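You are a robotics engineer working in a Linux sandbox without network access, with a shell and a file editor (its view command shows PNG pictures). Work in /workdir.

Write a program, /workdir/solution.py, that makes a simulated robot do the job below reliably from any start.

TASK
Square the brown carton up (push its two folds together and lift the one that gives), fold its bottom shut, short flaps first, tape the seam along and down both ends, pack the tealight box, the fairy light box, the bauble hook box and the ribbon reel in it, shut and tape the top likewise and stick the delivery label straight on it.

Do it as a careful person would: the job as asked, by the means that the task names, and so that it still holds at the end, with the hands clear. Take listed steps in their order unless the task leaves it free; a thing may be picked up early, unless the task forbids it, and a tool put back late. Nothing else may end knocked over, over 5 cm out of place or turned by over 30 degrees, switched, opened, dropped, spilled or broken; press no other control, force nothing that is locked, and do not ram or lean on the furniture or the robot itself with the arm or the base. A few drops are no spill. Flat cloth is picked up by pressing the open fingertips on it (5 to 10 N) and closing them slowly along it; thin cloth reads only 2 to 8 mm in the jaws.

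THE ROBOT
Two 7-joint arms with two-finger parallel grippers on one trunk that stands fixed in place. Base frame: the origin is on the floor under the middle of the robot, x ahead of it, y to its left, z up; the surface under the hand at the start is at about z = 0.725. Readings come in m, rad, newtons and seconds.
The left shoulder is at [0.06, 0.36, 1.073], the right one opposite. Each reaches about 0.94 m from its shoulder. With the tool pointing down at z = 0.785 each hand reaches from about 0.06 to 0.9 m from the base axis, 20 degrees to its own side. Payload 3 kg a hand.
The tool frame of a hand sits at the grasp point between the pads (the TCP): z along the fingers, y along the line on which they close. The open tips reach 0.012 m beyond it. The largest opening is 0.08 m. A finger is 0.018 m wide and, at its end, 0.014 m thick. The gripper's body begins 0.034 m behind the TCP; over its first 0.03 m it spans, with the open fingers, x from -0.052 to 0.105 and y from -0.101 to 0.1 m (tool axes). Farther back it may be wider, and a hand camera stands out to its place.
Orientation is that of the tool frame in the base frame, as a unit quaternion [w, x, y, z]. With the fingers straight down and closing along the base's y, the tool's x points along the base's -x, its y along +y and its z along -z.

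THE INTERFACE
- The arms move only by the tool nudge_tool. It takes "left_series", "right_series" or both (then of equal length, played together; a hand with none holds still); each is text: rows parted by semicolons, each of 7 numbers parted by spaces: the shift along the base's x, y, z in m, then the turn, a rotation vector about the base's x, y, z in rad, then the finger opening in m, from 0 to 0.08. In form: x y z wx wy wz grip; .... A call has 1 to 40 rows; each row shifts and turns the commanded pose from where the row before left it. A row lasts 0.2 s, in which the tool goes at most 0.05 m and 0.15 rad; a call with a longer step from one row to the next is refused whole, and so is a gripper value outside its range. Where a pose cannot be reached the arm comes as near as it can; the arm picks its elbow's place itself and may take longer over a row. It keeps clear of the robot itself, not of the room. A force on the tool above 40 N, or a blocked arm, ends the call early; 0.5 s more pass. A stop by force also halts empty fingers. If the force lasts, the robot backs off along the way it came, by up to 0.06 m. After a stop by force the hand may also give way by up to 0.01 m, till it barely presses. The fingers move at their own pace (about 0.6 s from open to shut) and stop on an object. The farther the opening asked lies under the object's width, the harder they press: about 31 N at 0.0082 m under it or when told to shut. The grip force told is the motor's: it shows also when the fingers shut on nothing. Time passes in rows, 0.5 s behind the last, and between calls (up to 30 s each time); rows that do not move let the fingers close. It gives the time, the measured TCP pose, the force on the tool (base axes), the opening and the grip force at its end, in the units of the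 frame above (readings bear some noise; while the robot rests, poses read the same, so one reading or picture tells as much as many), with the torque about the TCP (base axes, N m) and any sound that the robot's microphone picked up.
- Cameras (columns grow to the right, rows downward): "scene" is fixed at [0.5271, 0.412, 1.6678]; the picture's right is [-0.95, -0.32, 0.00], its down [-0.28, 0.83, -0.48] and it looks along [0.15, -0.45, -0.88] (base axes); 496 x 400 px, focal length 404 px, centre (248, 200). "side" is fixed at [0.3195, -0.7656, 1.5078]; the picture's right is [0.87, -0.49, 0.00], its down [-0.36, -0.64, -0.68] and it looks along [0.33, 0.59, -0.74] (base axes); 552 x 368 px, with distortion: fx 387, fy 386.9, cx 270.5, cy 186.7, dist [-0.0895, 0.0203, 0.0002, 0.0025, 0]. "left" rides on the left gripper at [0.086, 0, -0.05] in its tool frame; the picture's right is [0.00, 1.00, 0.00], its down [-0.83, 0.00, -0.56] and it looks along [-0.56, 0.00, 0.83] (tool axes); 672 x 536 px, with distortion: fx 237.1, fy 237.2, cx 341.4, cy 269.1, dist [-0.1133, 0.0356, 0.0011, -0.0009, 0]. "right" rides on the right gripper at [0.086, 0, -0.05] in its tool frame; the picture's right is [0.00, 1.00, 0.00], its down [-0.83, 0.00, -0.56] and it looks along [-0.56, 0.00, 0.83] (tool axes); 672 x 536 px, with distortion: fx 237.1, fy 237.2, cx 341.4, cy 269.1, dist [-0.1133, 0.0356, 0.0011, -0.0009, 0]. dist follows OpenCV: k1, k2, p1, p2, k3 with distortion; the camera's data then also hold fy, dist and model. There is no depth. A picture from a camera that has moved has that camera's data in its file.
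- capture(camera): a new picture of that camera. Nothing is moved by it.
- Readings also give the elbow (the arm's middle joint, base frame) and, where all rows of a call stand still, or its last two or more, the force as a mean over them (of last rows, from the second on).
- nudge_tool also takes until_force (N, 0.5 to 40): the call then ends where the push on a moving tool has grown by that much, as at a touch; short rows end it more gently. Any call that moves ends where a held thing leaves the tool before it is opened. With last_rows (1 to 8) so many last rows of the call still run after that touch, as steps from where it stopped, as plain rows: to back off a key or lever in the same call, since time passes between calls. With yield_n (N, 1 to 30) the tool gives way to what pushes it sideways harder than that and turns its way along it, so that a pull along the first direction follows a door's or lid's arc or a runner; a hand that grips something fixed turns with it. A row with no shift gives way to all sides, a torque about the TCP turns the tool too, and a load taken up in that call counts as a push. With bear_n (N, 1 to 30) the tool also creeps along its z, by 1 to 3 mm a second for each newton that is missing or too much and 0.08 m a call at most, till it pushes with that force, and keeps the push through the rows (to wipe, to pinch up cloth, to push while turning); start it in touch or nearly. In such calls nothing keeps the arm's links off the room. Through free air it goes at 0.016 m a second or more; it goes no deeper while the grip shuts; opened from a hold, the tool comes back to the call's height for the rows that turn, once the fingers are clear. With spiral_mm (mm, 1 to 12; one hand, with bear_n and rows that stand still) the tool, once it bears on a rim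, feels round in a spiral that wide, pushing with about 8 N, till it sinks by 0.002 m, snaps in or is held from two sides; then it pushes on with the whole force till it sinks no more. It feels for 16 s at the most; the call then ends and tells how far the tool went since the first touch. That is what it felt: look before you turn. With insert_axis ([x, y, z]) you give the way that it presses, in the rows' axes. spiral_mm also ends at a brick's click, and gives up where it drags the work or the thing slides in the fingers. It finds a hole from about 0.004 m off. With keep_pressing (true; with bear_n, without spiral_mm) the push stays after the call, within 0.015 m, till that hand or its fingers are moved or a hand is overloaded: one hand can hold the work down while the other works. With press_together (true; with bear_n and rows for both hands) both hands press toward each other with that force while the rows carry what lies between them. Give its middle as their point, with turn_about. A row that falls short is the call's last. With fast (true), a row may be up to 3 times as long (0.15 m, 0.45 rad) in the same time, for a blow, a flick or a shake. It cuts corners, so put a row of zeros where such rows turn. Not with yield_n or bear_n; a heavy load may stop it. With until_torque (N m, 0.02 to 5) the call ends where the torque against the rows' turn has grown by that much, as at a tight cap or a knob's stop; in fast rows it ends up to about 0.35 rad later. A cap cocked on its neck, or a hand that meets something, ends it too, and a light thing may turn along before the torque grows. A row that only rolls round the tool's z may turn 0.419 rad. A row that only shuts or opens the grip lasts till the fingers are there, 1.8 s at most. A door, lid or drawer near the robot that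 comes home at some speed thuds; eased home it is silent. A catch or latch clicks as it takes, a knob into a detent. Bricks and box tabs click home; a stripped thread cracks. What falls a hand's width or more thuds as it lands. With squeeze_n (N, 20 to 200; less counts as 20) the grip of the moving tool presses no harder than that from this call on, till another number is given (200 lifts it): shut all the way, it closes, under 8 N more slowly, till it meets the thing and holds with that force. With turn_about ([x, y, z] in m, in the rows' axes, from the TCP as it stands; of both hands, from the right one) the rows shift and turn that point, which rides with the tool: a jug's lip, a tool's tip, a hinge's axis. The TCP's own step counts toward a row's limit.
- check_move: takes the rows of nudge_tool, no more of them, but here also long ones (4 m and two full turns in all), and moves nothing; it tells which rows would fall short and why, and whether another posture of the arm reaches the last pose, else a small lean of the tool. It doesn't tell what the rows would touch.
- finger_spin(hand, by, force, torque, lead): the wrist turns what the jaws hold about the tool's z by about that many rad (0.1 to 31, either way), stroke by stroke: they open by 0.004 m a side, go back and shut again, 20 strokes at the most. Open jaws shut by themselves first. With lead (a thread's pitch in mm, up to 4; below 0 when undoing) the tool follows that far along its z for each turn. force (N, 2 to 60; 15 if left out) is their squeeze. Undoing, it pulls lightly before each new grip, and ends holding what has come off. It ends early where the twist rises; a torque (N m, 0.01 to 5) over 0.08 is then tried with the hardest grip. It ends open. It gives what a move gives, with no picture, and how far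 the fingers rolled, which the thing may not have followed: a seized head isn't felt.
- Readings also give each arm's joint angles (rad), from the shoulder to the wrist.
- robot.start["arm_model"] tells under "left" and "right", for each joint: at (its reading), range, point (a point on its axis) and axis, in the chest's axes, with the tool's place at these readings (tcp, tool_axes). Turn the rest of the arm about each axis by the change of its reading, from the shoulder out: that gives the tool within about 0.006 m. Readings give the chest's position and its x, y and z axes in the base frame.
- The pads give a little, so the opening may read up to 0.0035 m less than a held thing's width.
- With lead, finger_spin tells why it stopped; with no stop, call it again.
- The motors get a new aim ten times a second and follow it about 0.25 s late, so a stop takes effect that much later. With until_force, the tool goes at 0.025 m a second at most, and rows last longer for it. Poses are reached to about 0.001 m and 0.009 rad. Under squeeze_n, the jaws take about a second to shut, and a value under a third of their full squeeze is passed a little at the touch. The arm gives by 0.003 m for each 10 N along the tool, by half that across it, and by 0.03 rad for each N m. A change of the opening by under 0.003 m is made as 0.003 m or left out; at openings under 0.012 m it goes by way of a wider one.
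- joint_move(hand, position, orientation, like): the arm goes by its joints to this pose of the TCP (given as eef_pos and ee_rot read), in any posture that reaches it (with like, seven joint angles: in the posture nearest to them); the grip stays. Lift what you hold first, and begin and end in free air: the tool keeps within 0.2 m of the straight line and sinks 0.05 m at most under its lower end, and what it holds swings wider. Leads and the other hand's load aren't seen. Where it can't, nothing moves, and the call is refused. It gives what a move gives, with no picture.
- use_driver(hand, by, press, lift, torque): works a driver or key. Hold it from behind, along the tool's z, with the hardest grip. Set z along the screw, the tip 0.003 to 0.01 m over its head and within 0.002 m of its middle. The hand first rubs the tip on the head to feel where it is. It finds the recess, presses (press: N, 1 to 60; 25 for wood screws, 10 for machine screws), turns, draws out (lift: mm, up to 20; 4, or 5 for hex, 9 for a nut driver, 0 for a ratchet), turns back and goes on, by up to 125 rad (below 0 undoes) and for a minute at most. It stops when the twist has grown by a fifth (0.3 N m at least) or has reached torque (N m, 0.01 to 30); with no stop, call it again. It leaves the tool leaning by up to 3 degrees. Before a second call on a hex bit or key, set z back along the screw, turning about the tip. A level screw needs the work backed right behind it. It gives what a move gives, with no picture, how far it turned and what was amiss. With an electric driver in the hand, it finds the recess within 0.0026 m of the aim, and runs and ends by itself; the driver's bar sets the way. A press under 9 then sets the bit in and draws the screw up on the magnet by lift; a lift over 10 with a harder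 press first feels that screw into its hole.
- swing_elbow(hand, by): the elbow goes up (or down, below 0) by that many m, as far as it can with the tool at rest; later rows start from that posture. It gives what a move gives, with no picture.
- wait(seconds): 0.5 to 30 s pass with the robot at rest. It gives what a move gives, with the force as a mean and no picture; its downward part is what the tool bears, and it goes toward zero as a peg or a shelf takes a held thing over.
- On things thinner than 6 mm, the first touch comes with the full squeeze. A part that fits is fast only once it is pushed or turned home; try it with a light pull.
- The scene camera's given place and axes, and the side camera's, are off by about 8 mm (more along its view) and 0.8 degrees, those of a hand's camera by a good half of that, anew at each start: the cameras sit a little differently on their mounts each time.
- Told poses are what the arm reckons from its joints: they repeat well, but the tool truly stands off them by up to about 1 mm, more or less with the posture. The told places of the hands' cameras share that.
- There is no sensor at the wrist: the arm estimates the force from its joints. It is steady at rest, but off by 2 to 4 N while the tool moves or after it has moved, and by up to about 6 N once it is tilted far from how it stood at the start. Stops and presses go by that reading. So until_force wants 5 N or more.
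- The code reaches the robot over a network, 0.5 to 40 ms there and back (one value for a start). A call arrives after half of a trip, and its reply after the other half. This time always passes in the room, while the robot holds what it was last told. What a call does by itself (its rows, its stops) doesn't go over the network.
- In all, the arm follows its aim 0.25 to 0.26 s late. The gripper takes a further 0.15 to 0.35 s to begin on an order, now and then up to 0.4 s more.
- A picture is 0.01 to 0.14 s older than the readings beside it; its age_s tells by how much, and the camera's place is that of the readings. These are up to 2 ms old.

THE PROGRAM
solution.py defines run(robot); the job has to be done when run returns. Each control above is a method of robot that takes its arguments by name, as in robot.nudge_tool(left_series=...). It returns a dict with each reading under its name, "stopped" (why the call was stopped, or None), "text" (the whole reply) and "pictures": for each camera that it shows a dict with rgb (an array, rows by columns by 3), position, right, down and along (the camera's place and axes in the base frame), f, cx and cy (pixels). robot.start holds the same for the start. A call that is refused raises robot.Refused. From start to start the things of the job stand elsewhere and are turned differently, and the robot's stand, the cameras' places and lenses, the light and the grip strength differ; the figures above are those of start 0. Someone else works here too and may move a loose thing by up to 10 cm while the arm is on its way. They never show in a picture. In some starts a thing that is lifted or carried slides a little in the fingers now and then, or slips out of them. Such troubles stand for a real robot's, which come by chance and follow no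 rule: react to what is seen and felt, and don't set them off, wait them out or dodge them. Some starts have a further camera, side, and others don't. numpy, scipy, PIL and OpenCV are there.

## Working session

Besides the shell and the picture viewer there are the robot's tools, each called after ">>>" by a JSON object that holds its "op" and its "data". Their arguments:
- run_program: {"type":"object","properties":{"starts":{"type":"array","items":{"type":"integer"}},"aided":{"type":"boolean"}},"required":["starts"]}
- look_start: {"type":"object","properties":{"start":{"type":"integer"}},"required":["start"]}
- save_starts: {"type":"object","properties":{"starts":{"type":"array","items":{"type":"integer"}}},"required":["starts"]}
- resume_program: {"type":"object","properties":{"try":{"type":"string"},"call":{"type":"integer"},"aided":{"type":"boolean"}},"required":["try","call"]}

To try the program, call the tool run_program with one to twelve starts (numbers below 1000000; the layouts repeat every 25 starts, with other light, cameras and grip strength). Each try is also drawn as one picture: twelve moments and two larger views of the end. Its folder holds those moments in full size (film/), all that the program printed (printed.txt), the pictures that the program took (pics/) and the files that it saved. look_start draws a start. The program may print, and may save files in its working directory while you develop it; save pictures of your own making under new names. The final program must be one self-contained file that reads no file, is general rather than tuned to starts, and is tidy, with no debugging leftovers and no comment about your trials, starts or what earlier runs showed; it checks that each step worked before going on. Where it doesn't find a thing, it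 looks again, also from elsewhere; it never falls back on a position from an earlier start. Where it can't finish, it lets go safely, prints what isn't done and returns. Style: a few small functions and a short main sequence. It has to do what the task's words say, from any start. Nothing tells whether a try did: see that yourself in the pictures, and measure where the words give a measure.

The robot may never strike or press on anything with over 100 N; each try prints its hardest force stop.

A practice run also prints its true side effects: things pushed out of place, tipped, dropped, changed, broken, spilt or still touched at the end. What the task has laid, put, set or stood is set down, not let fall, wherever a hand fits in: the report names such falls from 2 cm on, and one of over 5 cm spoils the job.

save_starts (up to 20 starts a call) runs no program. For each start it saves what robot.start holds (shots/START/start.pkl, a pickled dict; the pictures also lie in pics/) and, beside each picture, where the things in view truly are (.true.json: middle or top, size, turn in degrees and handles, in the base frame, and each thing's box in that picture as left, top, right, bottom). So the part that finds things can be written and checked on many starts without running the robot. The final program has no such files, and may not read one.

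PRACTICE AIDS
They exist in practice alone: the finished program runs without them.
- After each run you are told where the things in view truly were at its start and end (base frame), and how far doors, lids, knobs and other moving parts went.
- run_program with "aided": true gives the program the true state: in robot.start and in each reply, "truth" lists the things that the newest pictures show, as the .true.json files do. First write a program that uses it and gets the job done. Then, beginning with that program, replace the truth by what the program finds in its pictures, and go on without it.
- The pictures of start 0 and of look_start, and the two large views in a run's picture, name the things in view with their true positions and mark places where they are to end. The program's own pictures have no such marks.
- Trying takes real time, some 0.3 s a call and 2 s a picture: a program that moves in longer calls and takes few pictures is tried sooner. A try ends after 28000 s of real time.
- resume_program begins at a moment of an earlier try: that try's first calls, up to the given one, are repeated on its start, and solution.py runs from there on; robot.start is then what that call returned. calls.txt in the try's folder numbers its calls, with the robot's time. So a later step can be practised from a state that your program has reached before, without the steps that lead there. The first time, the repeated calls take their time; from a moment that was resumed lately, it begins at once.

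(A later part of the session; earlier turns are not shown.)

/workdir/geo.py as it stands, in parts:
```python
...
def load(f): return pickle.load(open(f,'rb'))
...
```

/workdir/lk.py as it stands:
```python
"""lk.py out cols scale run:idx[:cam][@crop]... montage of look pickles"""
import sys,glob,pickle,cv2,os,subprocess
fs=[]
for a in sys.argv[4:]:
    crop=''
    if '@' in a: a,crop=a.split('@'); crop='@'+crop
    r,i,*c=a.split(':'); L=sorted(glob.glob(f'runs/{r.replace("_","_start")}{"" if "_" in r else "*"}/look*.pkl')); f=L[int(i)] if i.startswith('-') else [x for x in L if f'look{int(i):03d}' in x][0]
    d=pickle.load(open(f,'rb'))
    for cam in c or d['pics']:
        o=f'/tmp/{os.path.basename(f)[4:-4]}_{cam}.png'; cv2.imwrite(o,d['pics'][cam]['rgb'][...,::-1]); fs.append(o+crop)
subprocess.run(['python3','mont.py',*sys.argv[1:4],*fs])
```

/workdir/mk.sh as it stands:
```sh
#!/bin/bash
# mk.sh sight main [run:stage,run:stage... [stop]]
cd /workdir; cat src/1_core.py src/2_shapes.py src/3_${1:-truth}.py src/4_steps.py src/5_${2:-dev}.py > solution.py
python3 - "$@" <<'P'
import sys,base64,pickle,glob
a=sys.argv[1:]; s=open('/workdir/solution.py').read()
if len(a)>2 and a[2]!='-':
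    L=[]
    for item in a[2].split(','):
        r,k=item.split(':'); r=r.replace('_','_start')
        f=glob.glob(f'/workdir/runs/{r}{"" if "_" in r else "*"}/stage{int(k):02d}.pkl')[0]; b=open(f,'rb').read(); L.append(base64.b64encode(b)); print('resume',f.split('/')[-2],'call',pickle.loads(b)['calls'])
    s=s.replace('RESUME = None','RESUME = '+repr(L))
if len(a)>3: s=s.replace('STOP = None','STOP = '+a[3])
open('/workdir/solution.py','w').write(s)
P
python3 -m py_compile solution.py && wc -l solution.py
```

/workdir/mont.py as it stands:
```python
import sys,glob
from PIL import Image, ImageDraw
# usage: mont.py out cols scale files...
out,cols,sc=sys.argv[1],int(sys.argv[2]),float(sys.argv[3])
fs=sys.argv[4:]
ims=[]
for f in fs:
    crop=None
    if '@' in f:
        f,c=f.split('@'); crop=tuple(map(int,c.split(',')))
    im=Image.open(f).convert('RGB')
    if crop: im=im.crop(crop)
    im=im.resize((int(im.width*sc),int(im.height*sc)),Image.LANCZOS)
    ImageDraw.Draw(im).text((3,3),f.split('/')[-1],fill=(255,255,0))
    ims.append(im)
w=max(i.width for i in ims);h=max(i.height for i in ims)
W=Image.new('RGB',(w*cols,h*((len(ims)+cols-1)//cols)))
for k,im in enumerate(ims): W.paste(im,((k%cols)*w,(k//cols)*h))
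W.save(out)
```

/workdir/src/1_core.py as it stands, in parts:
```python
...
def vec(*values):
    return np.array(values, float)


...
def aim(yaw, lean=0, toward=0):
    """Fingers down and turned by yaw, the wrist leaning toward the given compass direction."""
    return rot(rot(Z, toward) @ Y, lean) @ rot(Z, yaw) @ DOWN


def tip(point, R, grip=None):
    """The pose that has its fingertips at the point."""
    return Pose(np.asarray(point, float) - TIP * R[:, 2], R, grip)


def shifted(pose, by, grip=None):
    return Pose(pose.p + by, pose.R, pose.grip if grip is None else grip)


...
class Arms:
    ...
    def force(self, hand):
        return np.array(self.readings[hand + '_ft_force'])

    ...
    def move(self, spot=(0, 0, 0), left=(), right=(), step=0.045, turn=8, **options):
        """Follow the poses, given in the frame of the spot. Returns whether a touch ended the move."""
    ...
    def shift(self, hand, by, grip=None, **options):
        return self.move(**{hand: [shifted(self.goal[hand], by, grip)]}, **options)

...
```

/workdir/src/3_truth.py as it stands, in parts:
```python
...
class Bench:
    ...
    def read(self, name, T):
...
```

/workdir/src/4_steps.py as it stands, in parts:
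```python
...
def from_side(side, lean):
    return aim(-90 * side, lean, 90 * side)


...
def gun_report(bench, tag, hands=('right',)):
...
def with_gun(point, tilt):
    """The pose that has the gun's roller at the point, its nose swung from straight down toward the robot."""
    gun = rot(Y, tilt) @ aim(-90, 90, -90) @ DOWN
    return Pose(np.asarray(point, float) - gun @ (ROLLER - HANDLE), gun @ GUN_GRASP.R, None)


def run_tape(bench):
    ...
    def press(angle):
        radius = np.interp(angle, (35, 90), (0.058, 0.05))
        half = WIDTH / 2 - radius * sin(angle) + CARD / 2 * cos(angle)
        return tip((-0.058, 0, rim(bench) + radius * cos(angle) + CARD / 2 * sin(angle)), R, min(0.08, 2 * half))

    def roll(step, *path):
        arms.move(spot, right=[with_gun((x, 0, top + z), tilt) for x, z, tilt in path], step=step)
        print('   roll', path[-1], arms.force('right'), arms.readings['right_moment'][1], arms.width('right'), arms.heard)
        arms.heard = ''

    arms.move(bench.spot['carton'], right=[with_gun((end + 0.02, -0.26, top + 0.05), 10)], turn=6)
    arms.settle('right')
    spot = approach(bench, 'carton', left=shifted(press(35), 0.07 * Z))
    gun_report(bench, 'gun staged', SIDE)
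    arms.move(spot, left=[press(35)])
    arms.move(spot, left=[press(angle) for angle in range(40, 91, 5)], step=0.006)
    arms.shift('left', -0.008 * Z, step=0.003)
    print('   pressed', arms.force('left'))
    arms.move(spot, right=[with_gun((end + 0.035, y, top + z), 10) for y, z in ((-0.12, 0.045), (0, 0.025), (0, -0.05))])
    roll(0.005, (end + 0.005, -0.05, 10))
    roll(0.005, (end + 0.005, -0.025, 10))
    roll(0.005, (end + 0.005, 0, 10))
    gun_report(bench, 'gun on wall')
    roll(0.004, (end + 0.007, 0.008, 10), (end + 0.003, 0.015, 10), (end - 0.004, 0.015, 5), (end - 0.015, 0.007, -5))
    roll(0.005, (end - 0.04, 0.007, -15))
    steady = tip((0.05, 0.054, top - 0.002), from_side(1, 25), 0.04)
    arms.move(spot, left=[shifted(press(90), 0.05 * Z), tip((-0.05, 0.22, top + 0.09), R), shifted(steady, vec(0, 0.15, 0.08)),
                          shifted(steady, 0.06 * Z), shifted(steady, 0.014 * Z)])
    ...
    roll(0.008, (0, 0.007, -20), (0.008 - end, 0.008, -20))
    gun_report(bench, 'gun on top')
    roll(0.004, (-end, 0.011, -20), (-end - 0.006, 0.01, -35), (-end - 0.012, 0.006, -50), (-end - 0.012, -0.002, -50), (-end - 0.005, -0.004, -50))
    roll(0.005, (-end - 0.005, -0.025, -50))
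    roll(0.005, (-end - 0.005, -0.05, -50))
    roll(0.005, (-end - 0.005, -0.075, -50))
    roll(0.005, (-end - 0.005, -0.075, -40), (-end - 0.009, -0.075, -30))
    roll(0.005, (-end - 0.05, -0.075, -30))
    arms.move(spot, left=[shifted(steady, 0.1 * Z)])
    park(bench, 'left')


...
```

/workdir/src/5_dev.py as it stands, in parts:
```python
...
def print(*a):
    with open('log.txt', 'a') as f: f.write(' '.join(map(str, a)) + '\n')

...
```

View /tmp/a.png

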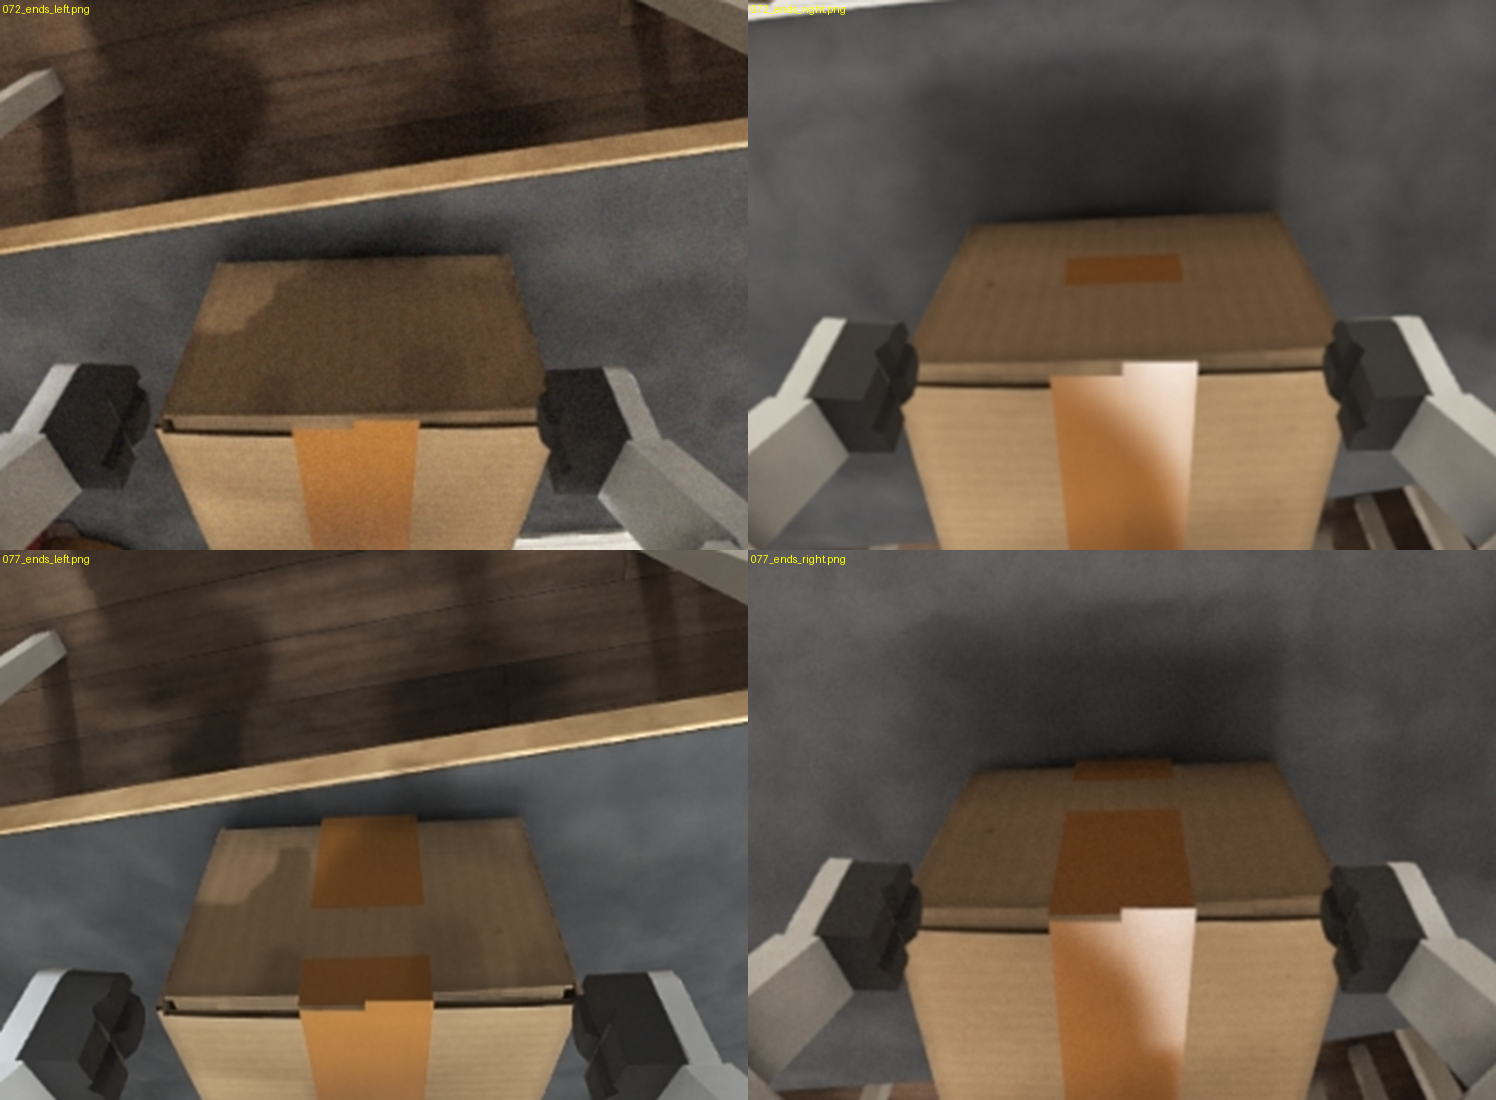

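```bash
cd /workdir
python3 - <<'EOP'
s=open('src/4_steps.py').read()
a=s.index("    roll(0.005, (end + 0.005, -0.05, 10))"); b=s.index("    arms.move(spot, left=[shifted(steady, 0.1 * Z)])")
s=s[:a]+'''    roll(0.005, (end + 0.02, -0.055, 10))
    for x in (0.008, 0.004, 0, -0.004):
        roll(0.005, (end + x, -0.055, 10))
    for z in (-0.04, -0.025, -0.01, 0):
        roll(0.005, (end - 0.004, z, 10))
    gun_report(bench, 'gun on wall')
    roll(0.004, (end - 0.004, 0.014, 10))
    roll(0.004, (end - 0.012, 0.007, 5), (end - 0.04, 0.007, 0))
    steady = tip((0.02, 0.054, top - 0.006), from_side(1, 25), 0.07)
    arms.move(spot, left=[shifted(press(90), 0.05 * Z), tip((-0.05, 0.22, top + 0.09), R), shifted(steady, vec(0, 0.15, 0.08)),
                          shifted(steady, 0.06 * Z), shifted(steady, 0.018 * Z)])
    arms.move(spot, left=[steady], step=0.004)
    print('   steady', arms.force('left'))
    roll(0.008, (0, 0.007, 0), (0.008 - end, 0.008, -10))
    gun_report(bench, 'gun on top')
    roll(0.004, (-end, 0.011, -10), (-end - 0.006, 0.012, -35), (-end - 0.013, 0.006, -62), (-end - 0.013, -0.002, -62))
    roll(0.004, (-end - 0.001, -0.005, -62))
    for z in (-0.02, -0.035, -0.05, -0.065):
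        roll(0.005, (-end - 0.001, z, -62))
    gun_report(bench, 'gun down')
    roll(0.005, (-end - 0.005, -0.065, -40), (-end - 0.009, -0.065, -30))
    roll(0.005, (-end - 0.05, -0.065, -30))
'''+s[b:]
s=s.replace("with_gun((end + 0.035, y, top + z), 10) for y, z in ((-0.12, 0.045), (0, 0.025), (0, -0.05))","with_gun((end + 0.035, y, top + z), 10) for y, z in ((-0.12, 0.045), (0, 0.025), (0, -0.055))")
s=s.replace("print('   roll', path[-1],","print('   roll', np.round(path[-1], 3),")
s=s.replace("    arms.shift('left', -0.008 * Z, step=0.003)\n    print('   pressed'","    arms.shift('left', -0.01 * Z, step=0.003)\n    print('   pressed'")
open('src/4_steps.py','w').write(s)
EOP
./mk.sh truth dev 050_2:18,050_19:17 19
```

```text
resume 050_start2 call 347
resume 050_start19 call 345
1031 solution.py
```

>>> {"op": "resume_program", "data": {"try": "050_start2", "call": 347, "aided": true}}

```text
start 2: the program ran to its end; ended at 689 s after 80 calls; force stops 0; side effects: none; picture: runs/053_start2/film.png
truly, at the start (base frame, m): brown carton middle [0.69, -0.105, 0.727], turned -98.0 degrees; tealight box middle [0.64, 0.237, 0.743], turned -108.0 degrees; brown carton inside top [0.646, -0.099, 0.803], turned -98.0 degrees; fairy light box middle [0.7, 0.086, 0.745], turned -83.0 degrees; bauble hook box middle [0.887, 0.189, 0.737], turned -109.0 degrees; ribbon reel middle [0.778, 0.098, 0.74], turned -10.0 degrees; delivery label middle [0.763, -0.645, 0.8], turned -84.0 degrees; brown carton back bottom flap middle [0.581, -0.241, 0.736], turned to 0.0 degrees (shut 90.0, open 0.0); brown carton right bottom flap middle [0.58, -0.276, 0.729], turned to -0.0 degrees (shut 90.0, open 0.0); brown carton back wall middle [0.669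, -0.253, 0.736], turned to 178.0 degrees (shut 90.0, open 0.0); brown carton right wall middle [0.664, -0.288, 0.729], turned to 2.0 degrees (shut 90.0, open 0.0); brown carton front bottom flap middle [0.602, -0.092, 0.727], turned to 0.0 degrees (shut 90.0, open 0.0); brown carton left bottom flap middle [0.61, -0.058, 0.733], turned to 0.0 degrees (shut 90.0, open 0.0); brown carton right top flap middle [0.748, -0.3, 0.729], turned to -0.0 degrees (shut 90.0, open 0.0); brown carton back top flap middle [0.757, -0.265, 0.736], turned to 0.0 degrees (shut 90.0, open 0.0); brown carton left wall middle [0.695, -0.07, 0.733], turned to 2.0 degrees (shut 90.0, open 0.0)
truly, at the end (base frame, m): brown carton middle [0.594, -0.037, 0.777], turned -15.0 degrees; delivery label middle [0.763, -0.645, 0.8], turned -84.0 degrees; brown carton front top flap middle [0.584, -0.074, 0.828], turned to 90.0 degrees (shut 90.0, open 0.0); brown carton back top flap middle [0.57, -0.15, 0.828], turned to 90.0 degrees (shut 90.0, open 0.0); brown carton back wall middle [0.561, -0.187, 0.777], turned to 92.3 degrees (shut 90.0, open 0.0); brown carton left top flap middle [0.506, -0.092, 0.824], turned to 89.7 degrees (shut 90.0, open 0.0); brown carton right top flap middle [0.648, -0.132, 0.824], turned to 89.7 degrees (shut 90.0, open 0.0); brown carton left wall middle [0.469, -0.084, 0.777], turned to 87.7 degrees (shut 90.0, open 0.0); brown carton right wall middle [0.686, -0.14, 0.777], turned to 87.7 degrees (shut 90.0, open 0.0)
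truly, parts that move: brown carton back bottom flap turns from 90 (shut) to 0 (open) degrees: 0 at the start, 0 to 90 on the way, 90 at the end; brown carton right bottom flap turns from 90 (shut) to 0 (open) degrees: -0 at the start, -0 to 89.7 on the way, 89.7 at the end; brown carton back wall turns from 90 (shut) to 0 (open) degrees: 178 at the start, 92.3 to 178 on the way, 92.3 at the end; brown carton right wall turns from 90 (shut) to 0 (open) degrees: 2 at the start, 2 to 87.7 on the way, 87.7 at the end; brown carton front bottom flap turns from 90 (shut) to 0 (open) degrees: 0 at the start, 0 to 90 on the way, 90 at the end; brown carton left bottom flap turns from 90 (shut) to 0 (open) degrees: 0 at the start, 0 to 89.7 on the way, 89.7 at the end; brown carton right top flap turns from 90 (shut) to 0 (open) degrees: -0 at the start, -0 to 90 on the way, 89.7 at the end; brown carton back top flap turns from 90 (shut) to 0 (open) degrees: 0 at the start, 0 to 90.3 on the way, 90 at the end
```

```bash
cd /workdir; d=$(ls -d runs/* | tail -1); cat $d/log.txt | sed -E 's/heard: / |/g' | cut -c1-150; python3 lk.py /tmp/a.png 2 2 053:-2:left@170,170,510,420 053:-2:right@170,200,510,450
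```

```text
== 18 tape  call 347 t=569.6
   at gun [-2.9  0.6  2.2]
   gun gripped 0.0221 23.4 centre [-0.0403  0.0173  0.0166] droop 19.3 twist 10.3
   gun lifted 0.0221 23.2 centre [-0.04    0.0175  0.0162] droop 19.6 twist 10.3
   carton 3 [ 0.64  -0.126  0.777] -13.0 theta 87.7 tilt 90 bt=48 ft=47 lt=88 rb=90 rt=89
   gun staged 0.0221 22.6 centre [-0.0405  0.017   0.0163] droop 18.9 twist 10.5
   pressed [-2.9 -0.9 18.7]
   roll [ 0.134 -0.055 10.   ] [-2.3 -1.1 -5.2] -0.23 0.0221 
   roll [ 0.122 -0.055 10.   ] [ 1.5 -1.7 -6.2] -0.47 0.0221 
   roll [ 0.118 -0.055 10.   ] [ 1.7 -1.5 -6.3] -0.78 0.0223  |rip
   roll [ 0.114 -0.055 10.   ] [ 4.2 -2.5 -3.8] -0.6 0.0225 
   roll [ 0.11  -0.055 10.   ] [ 3.3 -3.1 -5.5] -0.78 0.023 
   roll [ 0.11 -0.04 10.  ] [ 2.  -1.5 -6.5] -0.67 0.023  |snap, rip
   roll [ 0.11  -0.025 10.   ] [ 2.6 -1.  -6.8] -0.71 0.023 
   roll [ 0.11 -0.01 10.  ] [ 2.8 -2.5 -5.5] -0.54 0.023 
   roll [ 0.11  0.   10.  ] [ 1.4 -1.7 -6.1] -0.62 0.023 
   gun on wall 0.023 22.8 centre [-0.0397  0.0199  0.0166] droop 19.2 twist 14.3
   roll [ 0.11   0.014 10.   ] [ 0.1 -2.6 -3.7] -0.27 0.0228 
   roll [0.074 0.007 0.   ] [ 3.5 -2.3 -0.8] -1.07 0.0267  |rip, rip
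   steady [-2.3  0.4 14.9]
   roll [ -0.106   0.008 -10.   ] [-1.8 -2.5  0.9] -0.8 0.0301  |rip, rip
   gun on top 0.0301 22.8 centre [-0.0414  0.034   0.013 ] droop 15.7 twist 30.4
   roll [ -0.126  -0.002 -62.   ] [-2.8 -2.1  0.9] -1.05 0.0237  |snap
   roll [ -0.114  -0.005 -62.   ] [-2.3 -0.5 -0.5] -1.11 0.0239 
   roll [ -0.114  -0.02  -62.   ] [-2.5 -0.5  0. ] -1.18 0.026 
   roll [ -0.114  -0.035 -62.   ] [-3.1 -2.   1.5] -1.27 0.0278 
   roll [ -0.114  -0.05  -62.   ] [-2.4 -1.9  2.3] -1.43 0.0299 
   roll [ -0.114  -0.065 -62.   ] [-2.5 -2.4  2.1] -1.52 0.0322 
   gun down 0.0322 22.4 centre [-0.0384  0.0368  0.0094] droop 9.9 twist 34.8
   roll [ -0.122  -0.065 -30.   ] [-2.8 -0.8  7.6] -1.65 0.0391 
   roll [ -0.164  -0.065 -30.   ] [ 0.3 -1.2  3.9] -1.79 0.0393 
   gun back 0.0221 22.9 centre [-0.0477  0.0172  0.032 ] droop 27.2 twist 10.5
   gun was [ 0.851 -0.464 -6.   ] is [ 0.866 -0.465 -6.   ]
   carton 3 [ 0.5775 -0.112   0.777 ] -15.0 theta 87.7 tilt 90 bt=90 ft=90 lt=90 rt=90
   carton 3 [ 0.5775 -0.112   0.777 ] -15.0 theta 87.7 tilt 90 bt=90 ft=90 lt=90 rt=90
   carton 3 [ 0.5775 -0.112   0.777 ] -15.0 theta 87.7 tilt 90 bt=90 ft=90 lt=90 rt=90
```

View /tmp/a.png

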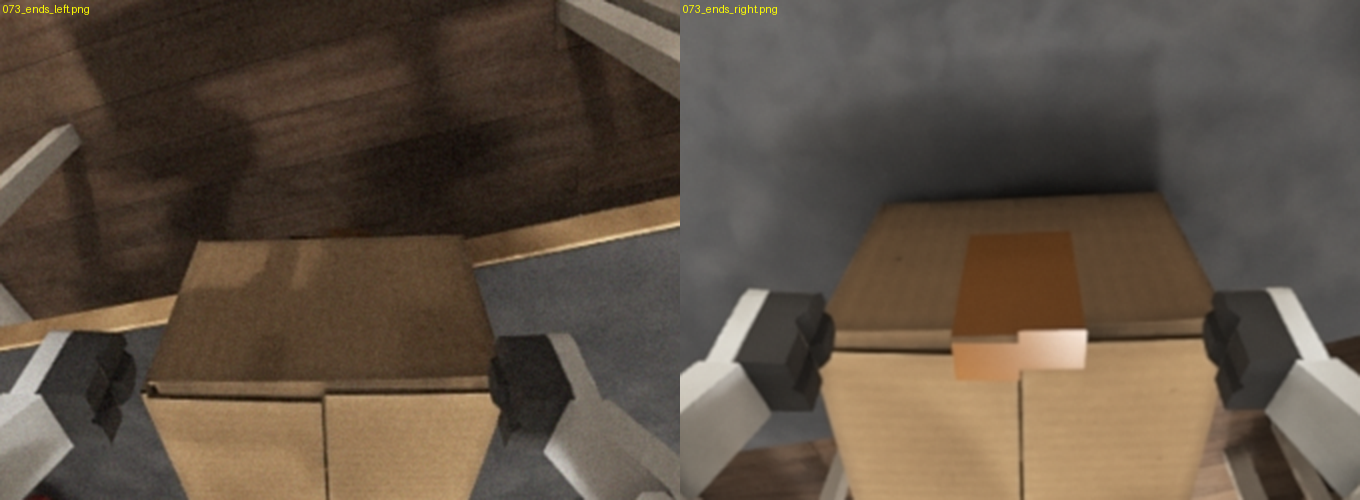

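```bash
cd /workdir && python3 - <<'EOP'
s=open('src/4_steps.py').read()
a=s.index("    roll(0.005, (end + 0.02, -0.055, 10))"); b=s.index("    steady = tip(")
s=s[:a]+'''    roll(0.005, (end + 0.02, -0.065, 10))
    roll(0.004, (end + 0.002, -0.048, 10))
    roll(0.005, (end - 0.001, -0.024, 10))
    roll(0.005, (end - 0.004, 0, 10))
    gun_report(bench, 'gun on wall')
    roll(0.004, (end - 0.005, 0.012, 10), (end - 0.012, 0.016, 8))
    roll(0.004, (end - 0.04, 0.007, 5))
    gun_report(bench, 'gun over')
'''+s[b:]
s=s.replace("(0, 0.025), (0, -0.055))","(0, 0.025), (0, -0.065))")
s=s.replace("roll(0.008, (0, 0.007, 0), (0.008 - end, 0.008, -10))","roll(0.008, (0, 0.007, 3))\n    roll(0.008, (0.008 - end, 0.008, 0))")
s=s.replace("(-end, 0.011, -10), (-end - 0.006, 0.012, -35)","(-end, 0.012, 0), (-end - 0.006, 0.013, -30)")
s=s.replace("""    roll(0.004, (-end - 0.001, -0.005, -62))
    for z in (-0.02, -0.035, -0.05, -0.065):
        roll(0.005, (-end - 0.001, z, -62))""","""    roll(0.004, (-end - 0.002, -0.008, -62))
    for x, z in ((0.001, -0.022), (0, -0.036), (-0.001, -0.05)):
        roll(0.005, (-end - x, z, -62))""")
s=s.replace("-0.065, -40), (-end - 0.009, -0.065, -30))","-0.05, -40), (-end - 0.009, -0.05, -30))").replace("(-end - 0.05, -0.065, -30)","(-end - 0.05, -0.05, -30)")
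open('src/4_steps.py','w').write(s)
EOP
./mk.sh truth dev 050_2:18,050_19:17 19
```

```text
resume 050_start2 call 347
resume 050_start19 call 345
1032 solution.py
```

>>> {"op": "resume_program", "data": {"try": "050_start2", "call": 347, "aided": true}}

```text
start 2: the program ran to its end; ended at 682 s after 73 calls; force stops 0; side effects: none; picture: runs/054_start2/film.png
truly, at the start (base frame, m): brown carton middle [0.69, -0.105, 0.727], turned -98.0 degrees; tealight box middle [0.64, 0.237, 0.743], turned -108.0 degrees; brown carton inside top [0.646, -0.099, 0.803], turned -98.0 degrees; fairy light box middle [0.7, 0.086, 0.745], turned -83.0 degrees; bauble hook box middle [0.887, 0.189, 0.737], turned -109.0 degrees; ribbon reel middle [0.778, 0.098, 0.74], turned -10.0 degrees; delivery label middle [0.763, -0.645, 0.8], turned -84.0 degrees; brown carton back bottom flap middle [0.581, -0.241, 0.736], turned to 0.0 degrees (shut 90.0, open 0.0); brown carton right bottom flap middle [0.58, -0.276, 0.729], turned to -0.0 degrees (shut 90.0, open 0.0); brown carton back wall middle [0.669, -0.253, 0.736], turned to 178.0 degrees (shut 90.0, open 0.0); brown carton right wall middle [0.664, -0.288, 0.729], turned to 2.0 degrees (shut 90.0, open 0.0); brown carton front bottom flap middle [0.602, -0.092, 0.727], turned to 0.0 degrees (shut 90.0, open 0.0); brown carton left bottom flap middle [0.61, -0.058, 0.733], turned to 0.0 degrees (shut 90.0, open 0.0); brown carton right top flap middle [0.748, -0.3, 0.729], turned to -0.0 degrees (shut 90.0, open 0.0); brown carton back top flap middle [0.757, -0.265, 0.736], turned to 0.0 degrees (shut 90.0, open 0.0); brown carton left wall middle [0.695, -0.07, 0.733], turned to 2.0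 degrees (shut 90.0, open 0.0)
truly, at the end (base frame, m): brown carton middle [0.656, -0.051, 0.777], turned -13.0 degrees; delivery label middle [0.763, -0.645, 0.8], turned -84.0 degrees; brown carton front top flap middle [0.647, -0.088, 0.828], turned to 90.3 degrees (shut 90.0, open 0.0); brown carton back top flap middle [0.635, -0.165, 0.828], turned to 90.1 degrees (shut 90.0, open 0.0); brown carton back wall middle [0.627, -0.202, 0.777], turned to 92.3 degrees (shut 90.0, open 0.0); brown carton left top flap middle [0.57, -0.108, 0.824], turned to 90.0 degrees (shut 90.0, open 0.0); brown carton right top flap middle [0.713, -0.144, 0.824], turned to 90.0 degrees (shut 90.0, open 0.0); brown carton left wall middle [0.532, -0.101, 0.777], turned to 87.7 degrees (shut 90.0, open 0.0); brown carton back bottom flap middle [0.635, -0.165, 0.727], turned to 90.0 degrees (shut 90.0, open 0.0); brown carton right wall middle [0.75, -0.152, 0.777], turned to 87.7 degrees (shut 90.0, open 0.0); carton leaflet middle [0.985, -0.116, 0.858], turned -96.0 degrees; red tape gun middle [0.855, -0.465, 0.754], turned -7.0 degrees
truly, parts that move: brown carton back bottom flap turns from 90 (shut) to 0 (open) degrees: 0 at the start, 0 to 90 on the way, 90 at the end; brown carton right bottom flap turns from 90 (shut) to 0 (open) degrees: -0 at the start, -0 to 89.7 on the way, 89.7 at the end; brown carton back wall turns from 90 (shut) to 0 (open) degrees: 178 at the start, 92.3 to 178 on the way, 92.3 at the end; brown carton right wall turns from 90 (shut) to 0 (open) degrees: 2 at the start, 2 to 87.7 on the way, 87.7 at the end; brown carton front bottom flap turns from 90 (shut) to 0 (open) degrees: 0 at the start, 0 to 0 on the way, 0 at the end; brown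 carton left bottom flap turns from 90 (shut) to 0 (open) degrees: 0 at the start, 0 to 89.7 on the way, 89.7 at the end; brown carton right top flap turns from 90 (shut) to 0 (open) degrees: -0 at the start, -0 to 90 on the way, 90 at the end; brown carton back top flap turns from 90 (shut) to 0 (open) degrees: 0 at the start, 0 to 90.3 on the way, 90.1 at the end
```

```bash
cd /workdir; d=$(ls -d runs/* | tail -1); cat $d/log.txt | sed -E 's/heard: / |/g' | cut -c1-150; python3 lk.py /tmp/a.png 3 1.6 054:-2:left@170,170,510,420 054:-2:right@170,200,510,450 054:-1:left@170,170,510,420
```

```text
== 18 tape  call 347 t=569.6
   at gun [-2.6  0.7  3.1]
   gun gripped 0.0219 22.7 centre [-0.0407  0.0173  0.0162] droop 19.3 twist 10.4
   gun lifted 0.0219 23.1 centre [-0.0404  0.0174  0.0157] droop 18.9 twist 10.4
   carton 3 [ 0.64  -0.126  0.777] -13.0 theta 87.7 tilt 90 bt=48 ft=47 lt=88 rb=90 rt=89
   gun staged 0.0219 23.8 centre [-0.0405  0.0179  0.0162] droop 19.0 twist 10.5
   pressed [-3.4  0.5 20. ]
   roll [ 0.134 -0.065 10.   ] [-1.4 -1.1 -5.7] -0.15 0.0219 
   roll [ 0.116 -0.048 10.   ] [ 1.2 -0.9 -6.7] -0.77 0.0223  |rip
   roll [ 0.112 -0.024 10.   ] [ 2.4 -2.3 -4. ] -0.51 0.0228  |snap, rip
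   roll [ 0.11  0.   10.  ] [ 2.3 -1.8 -6.4] -0.73 0.023  |rip
   gun on wall 0.023 22.7 centre [-0.0395  0.0196  0.0157] droop 19.2 twist 14.4
   roll [0.102 0.016 8.   ] [ 0.1 -2.2 -4.8] -0.02 0.0221  |rip
   roll [0.074 0.007 5.   ] [-0.4 -2.   9.8] 0.29 0.0221  |rip, rip
   gun over 0.0221 22.9 centre [-0.0422  0.0165  0.0163] droop 18.6 twist 9.6
   steady [-7.3  2.4 16.3]
   roll [0.    0.007 3.   ] [ 0.4 -0.9 10.4] 0.31 0.0225  |rip, rip
   roll [-0.106  0.008  0.   ] [-2.5 -3.1 -4. ] 0.22 0.0228  |rip, rip, rip
   gun on top 0.0228 23.0 centre [-0.042   0.0148  0.0159] droop 18.8 twist 7.4
   roll [ -0.126  -0.002 -62.   ] [-0.7 -1.3 -5. ] 0.21 0.0228  |rip
   roll [ -0.116  -0.008 -62.   ] [-5.  -1.3 -4.5] 0.59 0.0235  |rip
   roll [ -0.114  -0.022 -62.   ] [-4.7 -1.3 -5.2] 0.6 0.0235 
   roll [ -0.114  -0.036 -62.   ] [-6.3 -0.4 -5.9] 0.4 0.0237  |rip, snap, rip
   roll [ -0.112  -0.05  -62.   ] [-5.6 -0.5 -6.5] 0.41 0.0237  |rip
   gun down 0.0237 23.2 centre [-0.0441  0.0126  0.0154] droop 17.6 twist 4.7
   roll [ -0.122  -0.05  -30.   ] [-10.5   0.5  -0.1] 0.64 0.0237 
   roll [ -0.164  -0.05  -30.   ] [-1.  -0.1 -5.8] 0.11 0.0228 
   gun back 0.0219 23.3 centre [-0.0436  0.017   0.0167] droop 19.0 twist 10.2
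   gun was [ 0.851 -0.464 -6.   ] is [ 0.855 -0.465 -7.   ]
   carton 3 [ 0.6415 -0.1265  0.777 ] -13.0 theta 87.7 tilt 90 bt=90 ft=90 lt=90 rt=90
   carton 3 [ 0.6415 -0.1265  0.777 ] -13.0 theta 87.7 tilt 90 bt=90 ft=90 lt=90 rt=90
```

View /tmp/a.png

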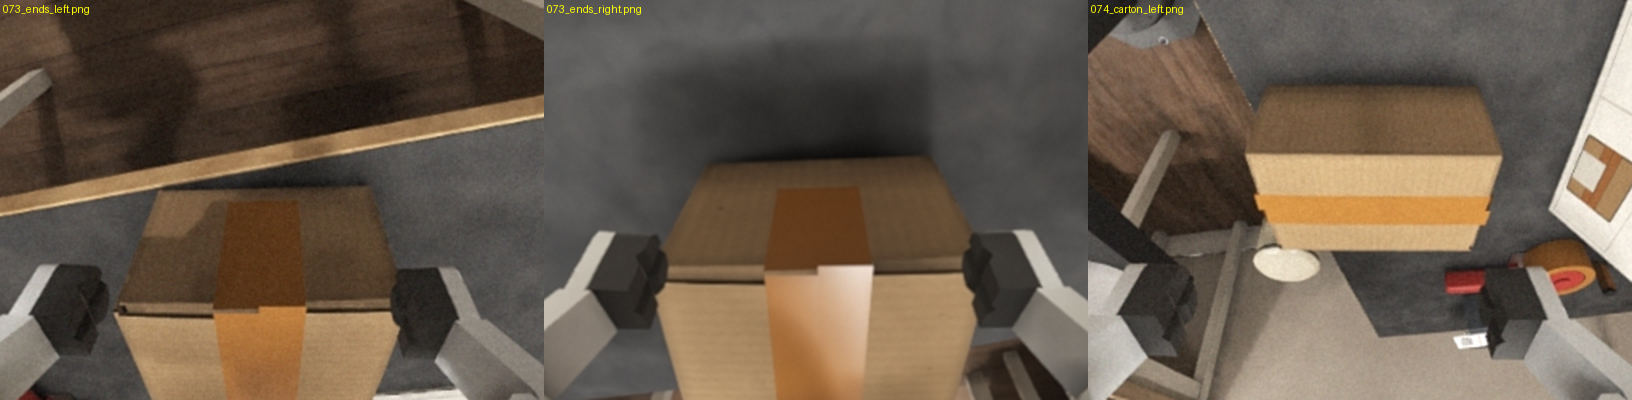

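```bash
cd /workdir
python3 - <<'EOP'
s=open('src/4_steps.py').read()
a=s.index("    roll(0.005, (end + 0.02, -0.065, 10))"); b=s.index("    steady = tip(")
s=s[:a]+'''    roll(0.004, (end + 0.016, -0.047, 10), (end + 0.003, -0.043, 10), (end - 0.004, 0, 10))
    roll(0.004, (end - 0.005, 0.012, 10), (end - 0.012, 0.016, 6), (end - 0.04, 0.008, -4))
    gun_report(bench, 'gun over')
'''+s[b:]
s=s.replace("(0, 0.025), (0, -0.065))","(0, 0.025), (0, -0.047))")
a=s.index("    roll(0.008, (0, 0.007, 3))"); b=s.index("    arms.move(spot, left=[shifted(steady, 0.1 * Z)])")
s=s[:a]+'''    roll(0.008, (0, 0.0075, -6), (0.008 - end, 0.0075, -6))
    gun_report(bench, 'gun on top')
    roll(0.004, (-end, 0.012, -6), (-end - 0.006, 0.013, -30), (-end - 0.013, 0.007, -62), (-end - 0.013, 0.001, -62))
    roll(0.004, (-end - 0.003, -0.002, -62), (-end + 0.001, -0.033, -62))
    gun_report(bench, 'gun down')
    roll(0.005, (-end - 0.005, -0.042, -42), (-end - 0.009, -0.044, -30))
    roll(0.005, (-end - 0.05, -0.044, -30))
'''+s[b:]
open('src/4_steps.py','w').write(s)
EOP
python3 - <<'P'
import pickle,glob,numpy as np,json
d=pickle.load(open('/workdir/runs/050_start6/look001_survey.pkl','rb'))
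for k,v in d['pics']['left'].items(): print(k, v if k!='rgb' else v.shape)
for s in (2,4,6,8,10):
    d=pickle.load(open(f'/workdir/runs/050_start{s}/look001_survey.pkl','rb'))
    for h in ('left','right'):
        p=d['pics'][h]; print(s,h,p['rgb'].shape,p['f'],p.get('fy'),p['cx'],p['cy'],p.get('dist'),p.get('model'))
print(d['truth'].keys())
for n in ('brown carton','tealight box','delivery label','brown carton back wall','ribbon reel'): print(d['truth'].get(n))
P
ls runs | tr '\n' ' '; du -sh runs; cat geo.py
```

```text
position [0.4733 0.1994 1.1109]
right [-5.0e-04  1.0e+00  2.3e-03]
down [ 0.8263 -0.0009  0.5632]
along [ 0.5632  0.0022 -0.8263]
f 237.1
cx 341.4
cy 269.1
fy 237.2
dist [-0.1133  0.0356  0.0011 -0.0009  0.    ]
model radial
age_s 0.025
rgb (536, 672, 3)
2 left (536, 672, 3) 237.1 237.2 341.4 269.1 [-0.1133  0.0356  0.0011 -0.0009  0.    ] radial
2 right (536, 672, 3) 237.1 237.2 341.4 269.1 [-0.1133  0.0356  0.0011 -0.0009  0.    ] radial
4 left (536, 672, 3) 237.1 237.2 341.4 269.1 [-0.1133  0.0356  0.0011 -0.0009  0.    ] radial
4 right (536, 672, 3) 237.1 237.2 341.4 269.1 [-0.1133  0.0356  0.0011 -0.0009  0.    ] radial
6 left (536, 672, 3) 237.1 237.2 341.4 269.1 [-0.1133  0.0356  0.0011 -0.0009  0.    ] radial
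6 right (536, 672, 3) 237.1 237.2 341.4 269.1 [-0.1133  0.0356  0.0011 -0.0009  0.    ] radial
8 left (536, 672, 3) 237.1 237.2 341.4 269.1 [-0.1133  0.0356  0.0011 -0.0009  0.    ] radial
8 right (536, 672, 3) 237.1 237.2 341.4 269.1 [-0.1133  0.0356  0.0011 -0.0009  0.    ] radial
10 left (536, 672, 3) 237.1 237.2 341.4 269.1 [-0.1133  0.0356  0.0011 -0.0009  0.    ] radial
10 right (536, 672, 3) 237.1 237.2 341.4 269.1 [-0.1133  0.0356  0.0011 -0.0009  0.    ] radial
dict_keys(['brown carton', 'tealight box', 'brown carton inside', 'fairy light box', 'bauble hook box', 'ribbon reel', 'delivery label', 'red tape gun', 'brown carton back bottom flap', 'brown carton right wall', 'brown carton back wall', 'brown carton back top flap', 'brown carton left bottom flap'])
{'name': 'brown carton', 'centre': [0.701, -0.12, 0.727], 'size': [0.22, 0.101, 0.004], 'yaw': -90.0, 'tilt': 0, 'foot_top_z': [0.725, 0.728]}
{'name': 'tealight box', 'centre': [0.582, 0.083, 0.743], 'size': [0.118, 0.042, 0.036], 'yaw': -46.0, 'tilt': 0, 'foot_top_z': [0.725, 0.761]}
{'name': 'delivery label', 'centre': [0.801, -0.645, 0.8], 'size': [0.076, 0.114, 0.0], 'yaw': -90.0, 'tilt': 0, 'foot_top_z': [0.799, 0.801]}
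{'name': 'brown carton back wall', 'centre': [0.701, -0.27, 0.736], 'moves': 'turns', 'axis': [-1.0, 0.0, 0.0], 'pivot': [0.701, -0.38, 0.734], 'now': 178.0, 'shut_open': [90.0, 0.0]}
{'name': 'ribbon reel', 'centre': [0.888, 0.175, 0.74], 'size': [0.056, 0.056, 0.03], 'yaw': 135.0, 'tilt': 0, 'foot_top_z': [0.725, 0.755]}
003_start0 004_start3 005_start3 006_start18 007_start18 008_start18 009_start18 010_start18 011_start18 012_start18 013_start18 014_start18 015_start3 016_start3 017_start3 018_start3 019_start3 020_start18 021_start18 022_start18 023_start18 024_start18 025_start18 026_start18 027_start18 028_start18 029_start18 030_start18 031_start18 032_start18 033_start18 034_start18 035_start18 036_start18 037_start18 038_start18 039_start18 040_start18 041_start18 042_start18 043_start18 044_start18 045_start18 046_start18 047_start18 047_start5 047_start7 048_start0 048_start1 048_start18 048_start3 048_start5 048_start7 049_start0 049_start1 049_start18 049_start3 049_start5 049_start7 050_start10 050_start12 050_start13 050_start17 050_start19 050_start2 050_start21 050_start22 050_start23 050_start4 050_start6 050_start8 051_start2 052_start19 053_start2 054_start2 4.3G	runs
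import numpy as np, cv2, pickle
def load(f): return pickle.load(open(f,'rb'))
def Kd(p): return np.array([[p['f'],0,p['cx']],[0,p.get('fy',p['f']),p['cy']],[0,0,1.]]), np.array(p.get('dist',np.zeros(5)),float)
def Rc(p): return np.c_[p['right'],p['down'],p['along']]
def ray(p,uv):
    K,d=Kd(p); n=cv2.undistortPointsIter(np.array(uv,float).reshape(-1,1,2),K,d,None,None,(3,30,1e-9)).reshape(-1,2)
    return np.c_[n,np.ones(len(n))]@Rc(p).T
def onz(p,uv,z):
    r=ray(p,uv); return p['position']+r*((z-p['position'][2])/r[:,2])[:,None]
def proj(p,P):
    K,d=Kd(p); c=(np.array(P,float).reshape(-1,3)-p['position'])@Rc(p)
    x=c[:,0]/c[:,2];y=c[:,1]/c[:,2];r2=x*x+y*y
    k=1+d[0]*r2+d[1]*r2*r2+d[4]*r2**3
    xd=x*k+2*d[2]*x*y+d[3]*(r2+2*x*x); yd=y*k+d[2]*(r2+2*y*y)+2*d[3]*x*y
    return np.c_[K[0,0]*xd+K[0,2],K[1,1]*yd+K[1,2]]
def tri(obs):
    A=np.zeros((3,3));b=np.zeros(3)
    for p,uv in obs:
        r=ray(p,uv)[0]; r/=np.linalg.norm(r); M=np.eye(3)-np.outer(r,r); A+=M; b+=M@p['position']
    P=np.linalg.solve(A,b)
    return P,[np.round(proj(p,P)[0]-uv,1) for p,uv in obs]
def ortho(p,o,ex,ey,w,h,res,grid=None):
    """picture resampled on the plane o + u*ex + v*ey"""
    u,v=np.meshgrid(np.arange(int(w/res))*res,np.arange(int(h/res))*res)
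    P=np.array(o)+u[...,None]*np.array(ex)+v[...,None]*np.array(ey)
    m=proj(p,P.reshape(-1,3)).reshape(u.shape+(2,)).astype(np.float32)
    im=cv2.remap(p['rgb'],m[...,0],m[...,1],cv2.INTER_CUBIC)[...,::-1].copy()
    if grid:
        for k in range(int(w/grid)+1):
            for j in range(int(h/grid)+1):
                cv2.circle(im,(int(round(k*grid/res)),int(round(j*grid/res))),1,(0,255,0) if (k%5 or j%5) else (255,255,0),-1 if (k%5 or j%5) else 2)
    return im
```

```bash
cd /workdir && python3 lk.py /tmp/a.png 4 0.72 050_10:1:left 050_10:2:left 050_10:3:left 050_10:4:left 050_10:1:right 050_10:2:right 050_10:3:right 050_10:4:right 050_13:1:left 050_13:1:right 050_23:1:left 050_23:1:right
```

```text
(no output)
```

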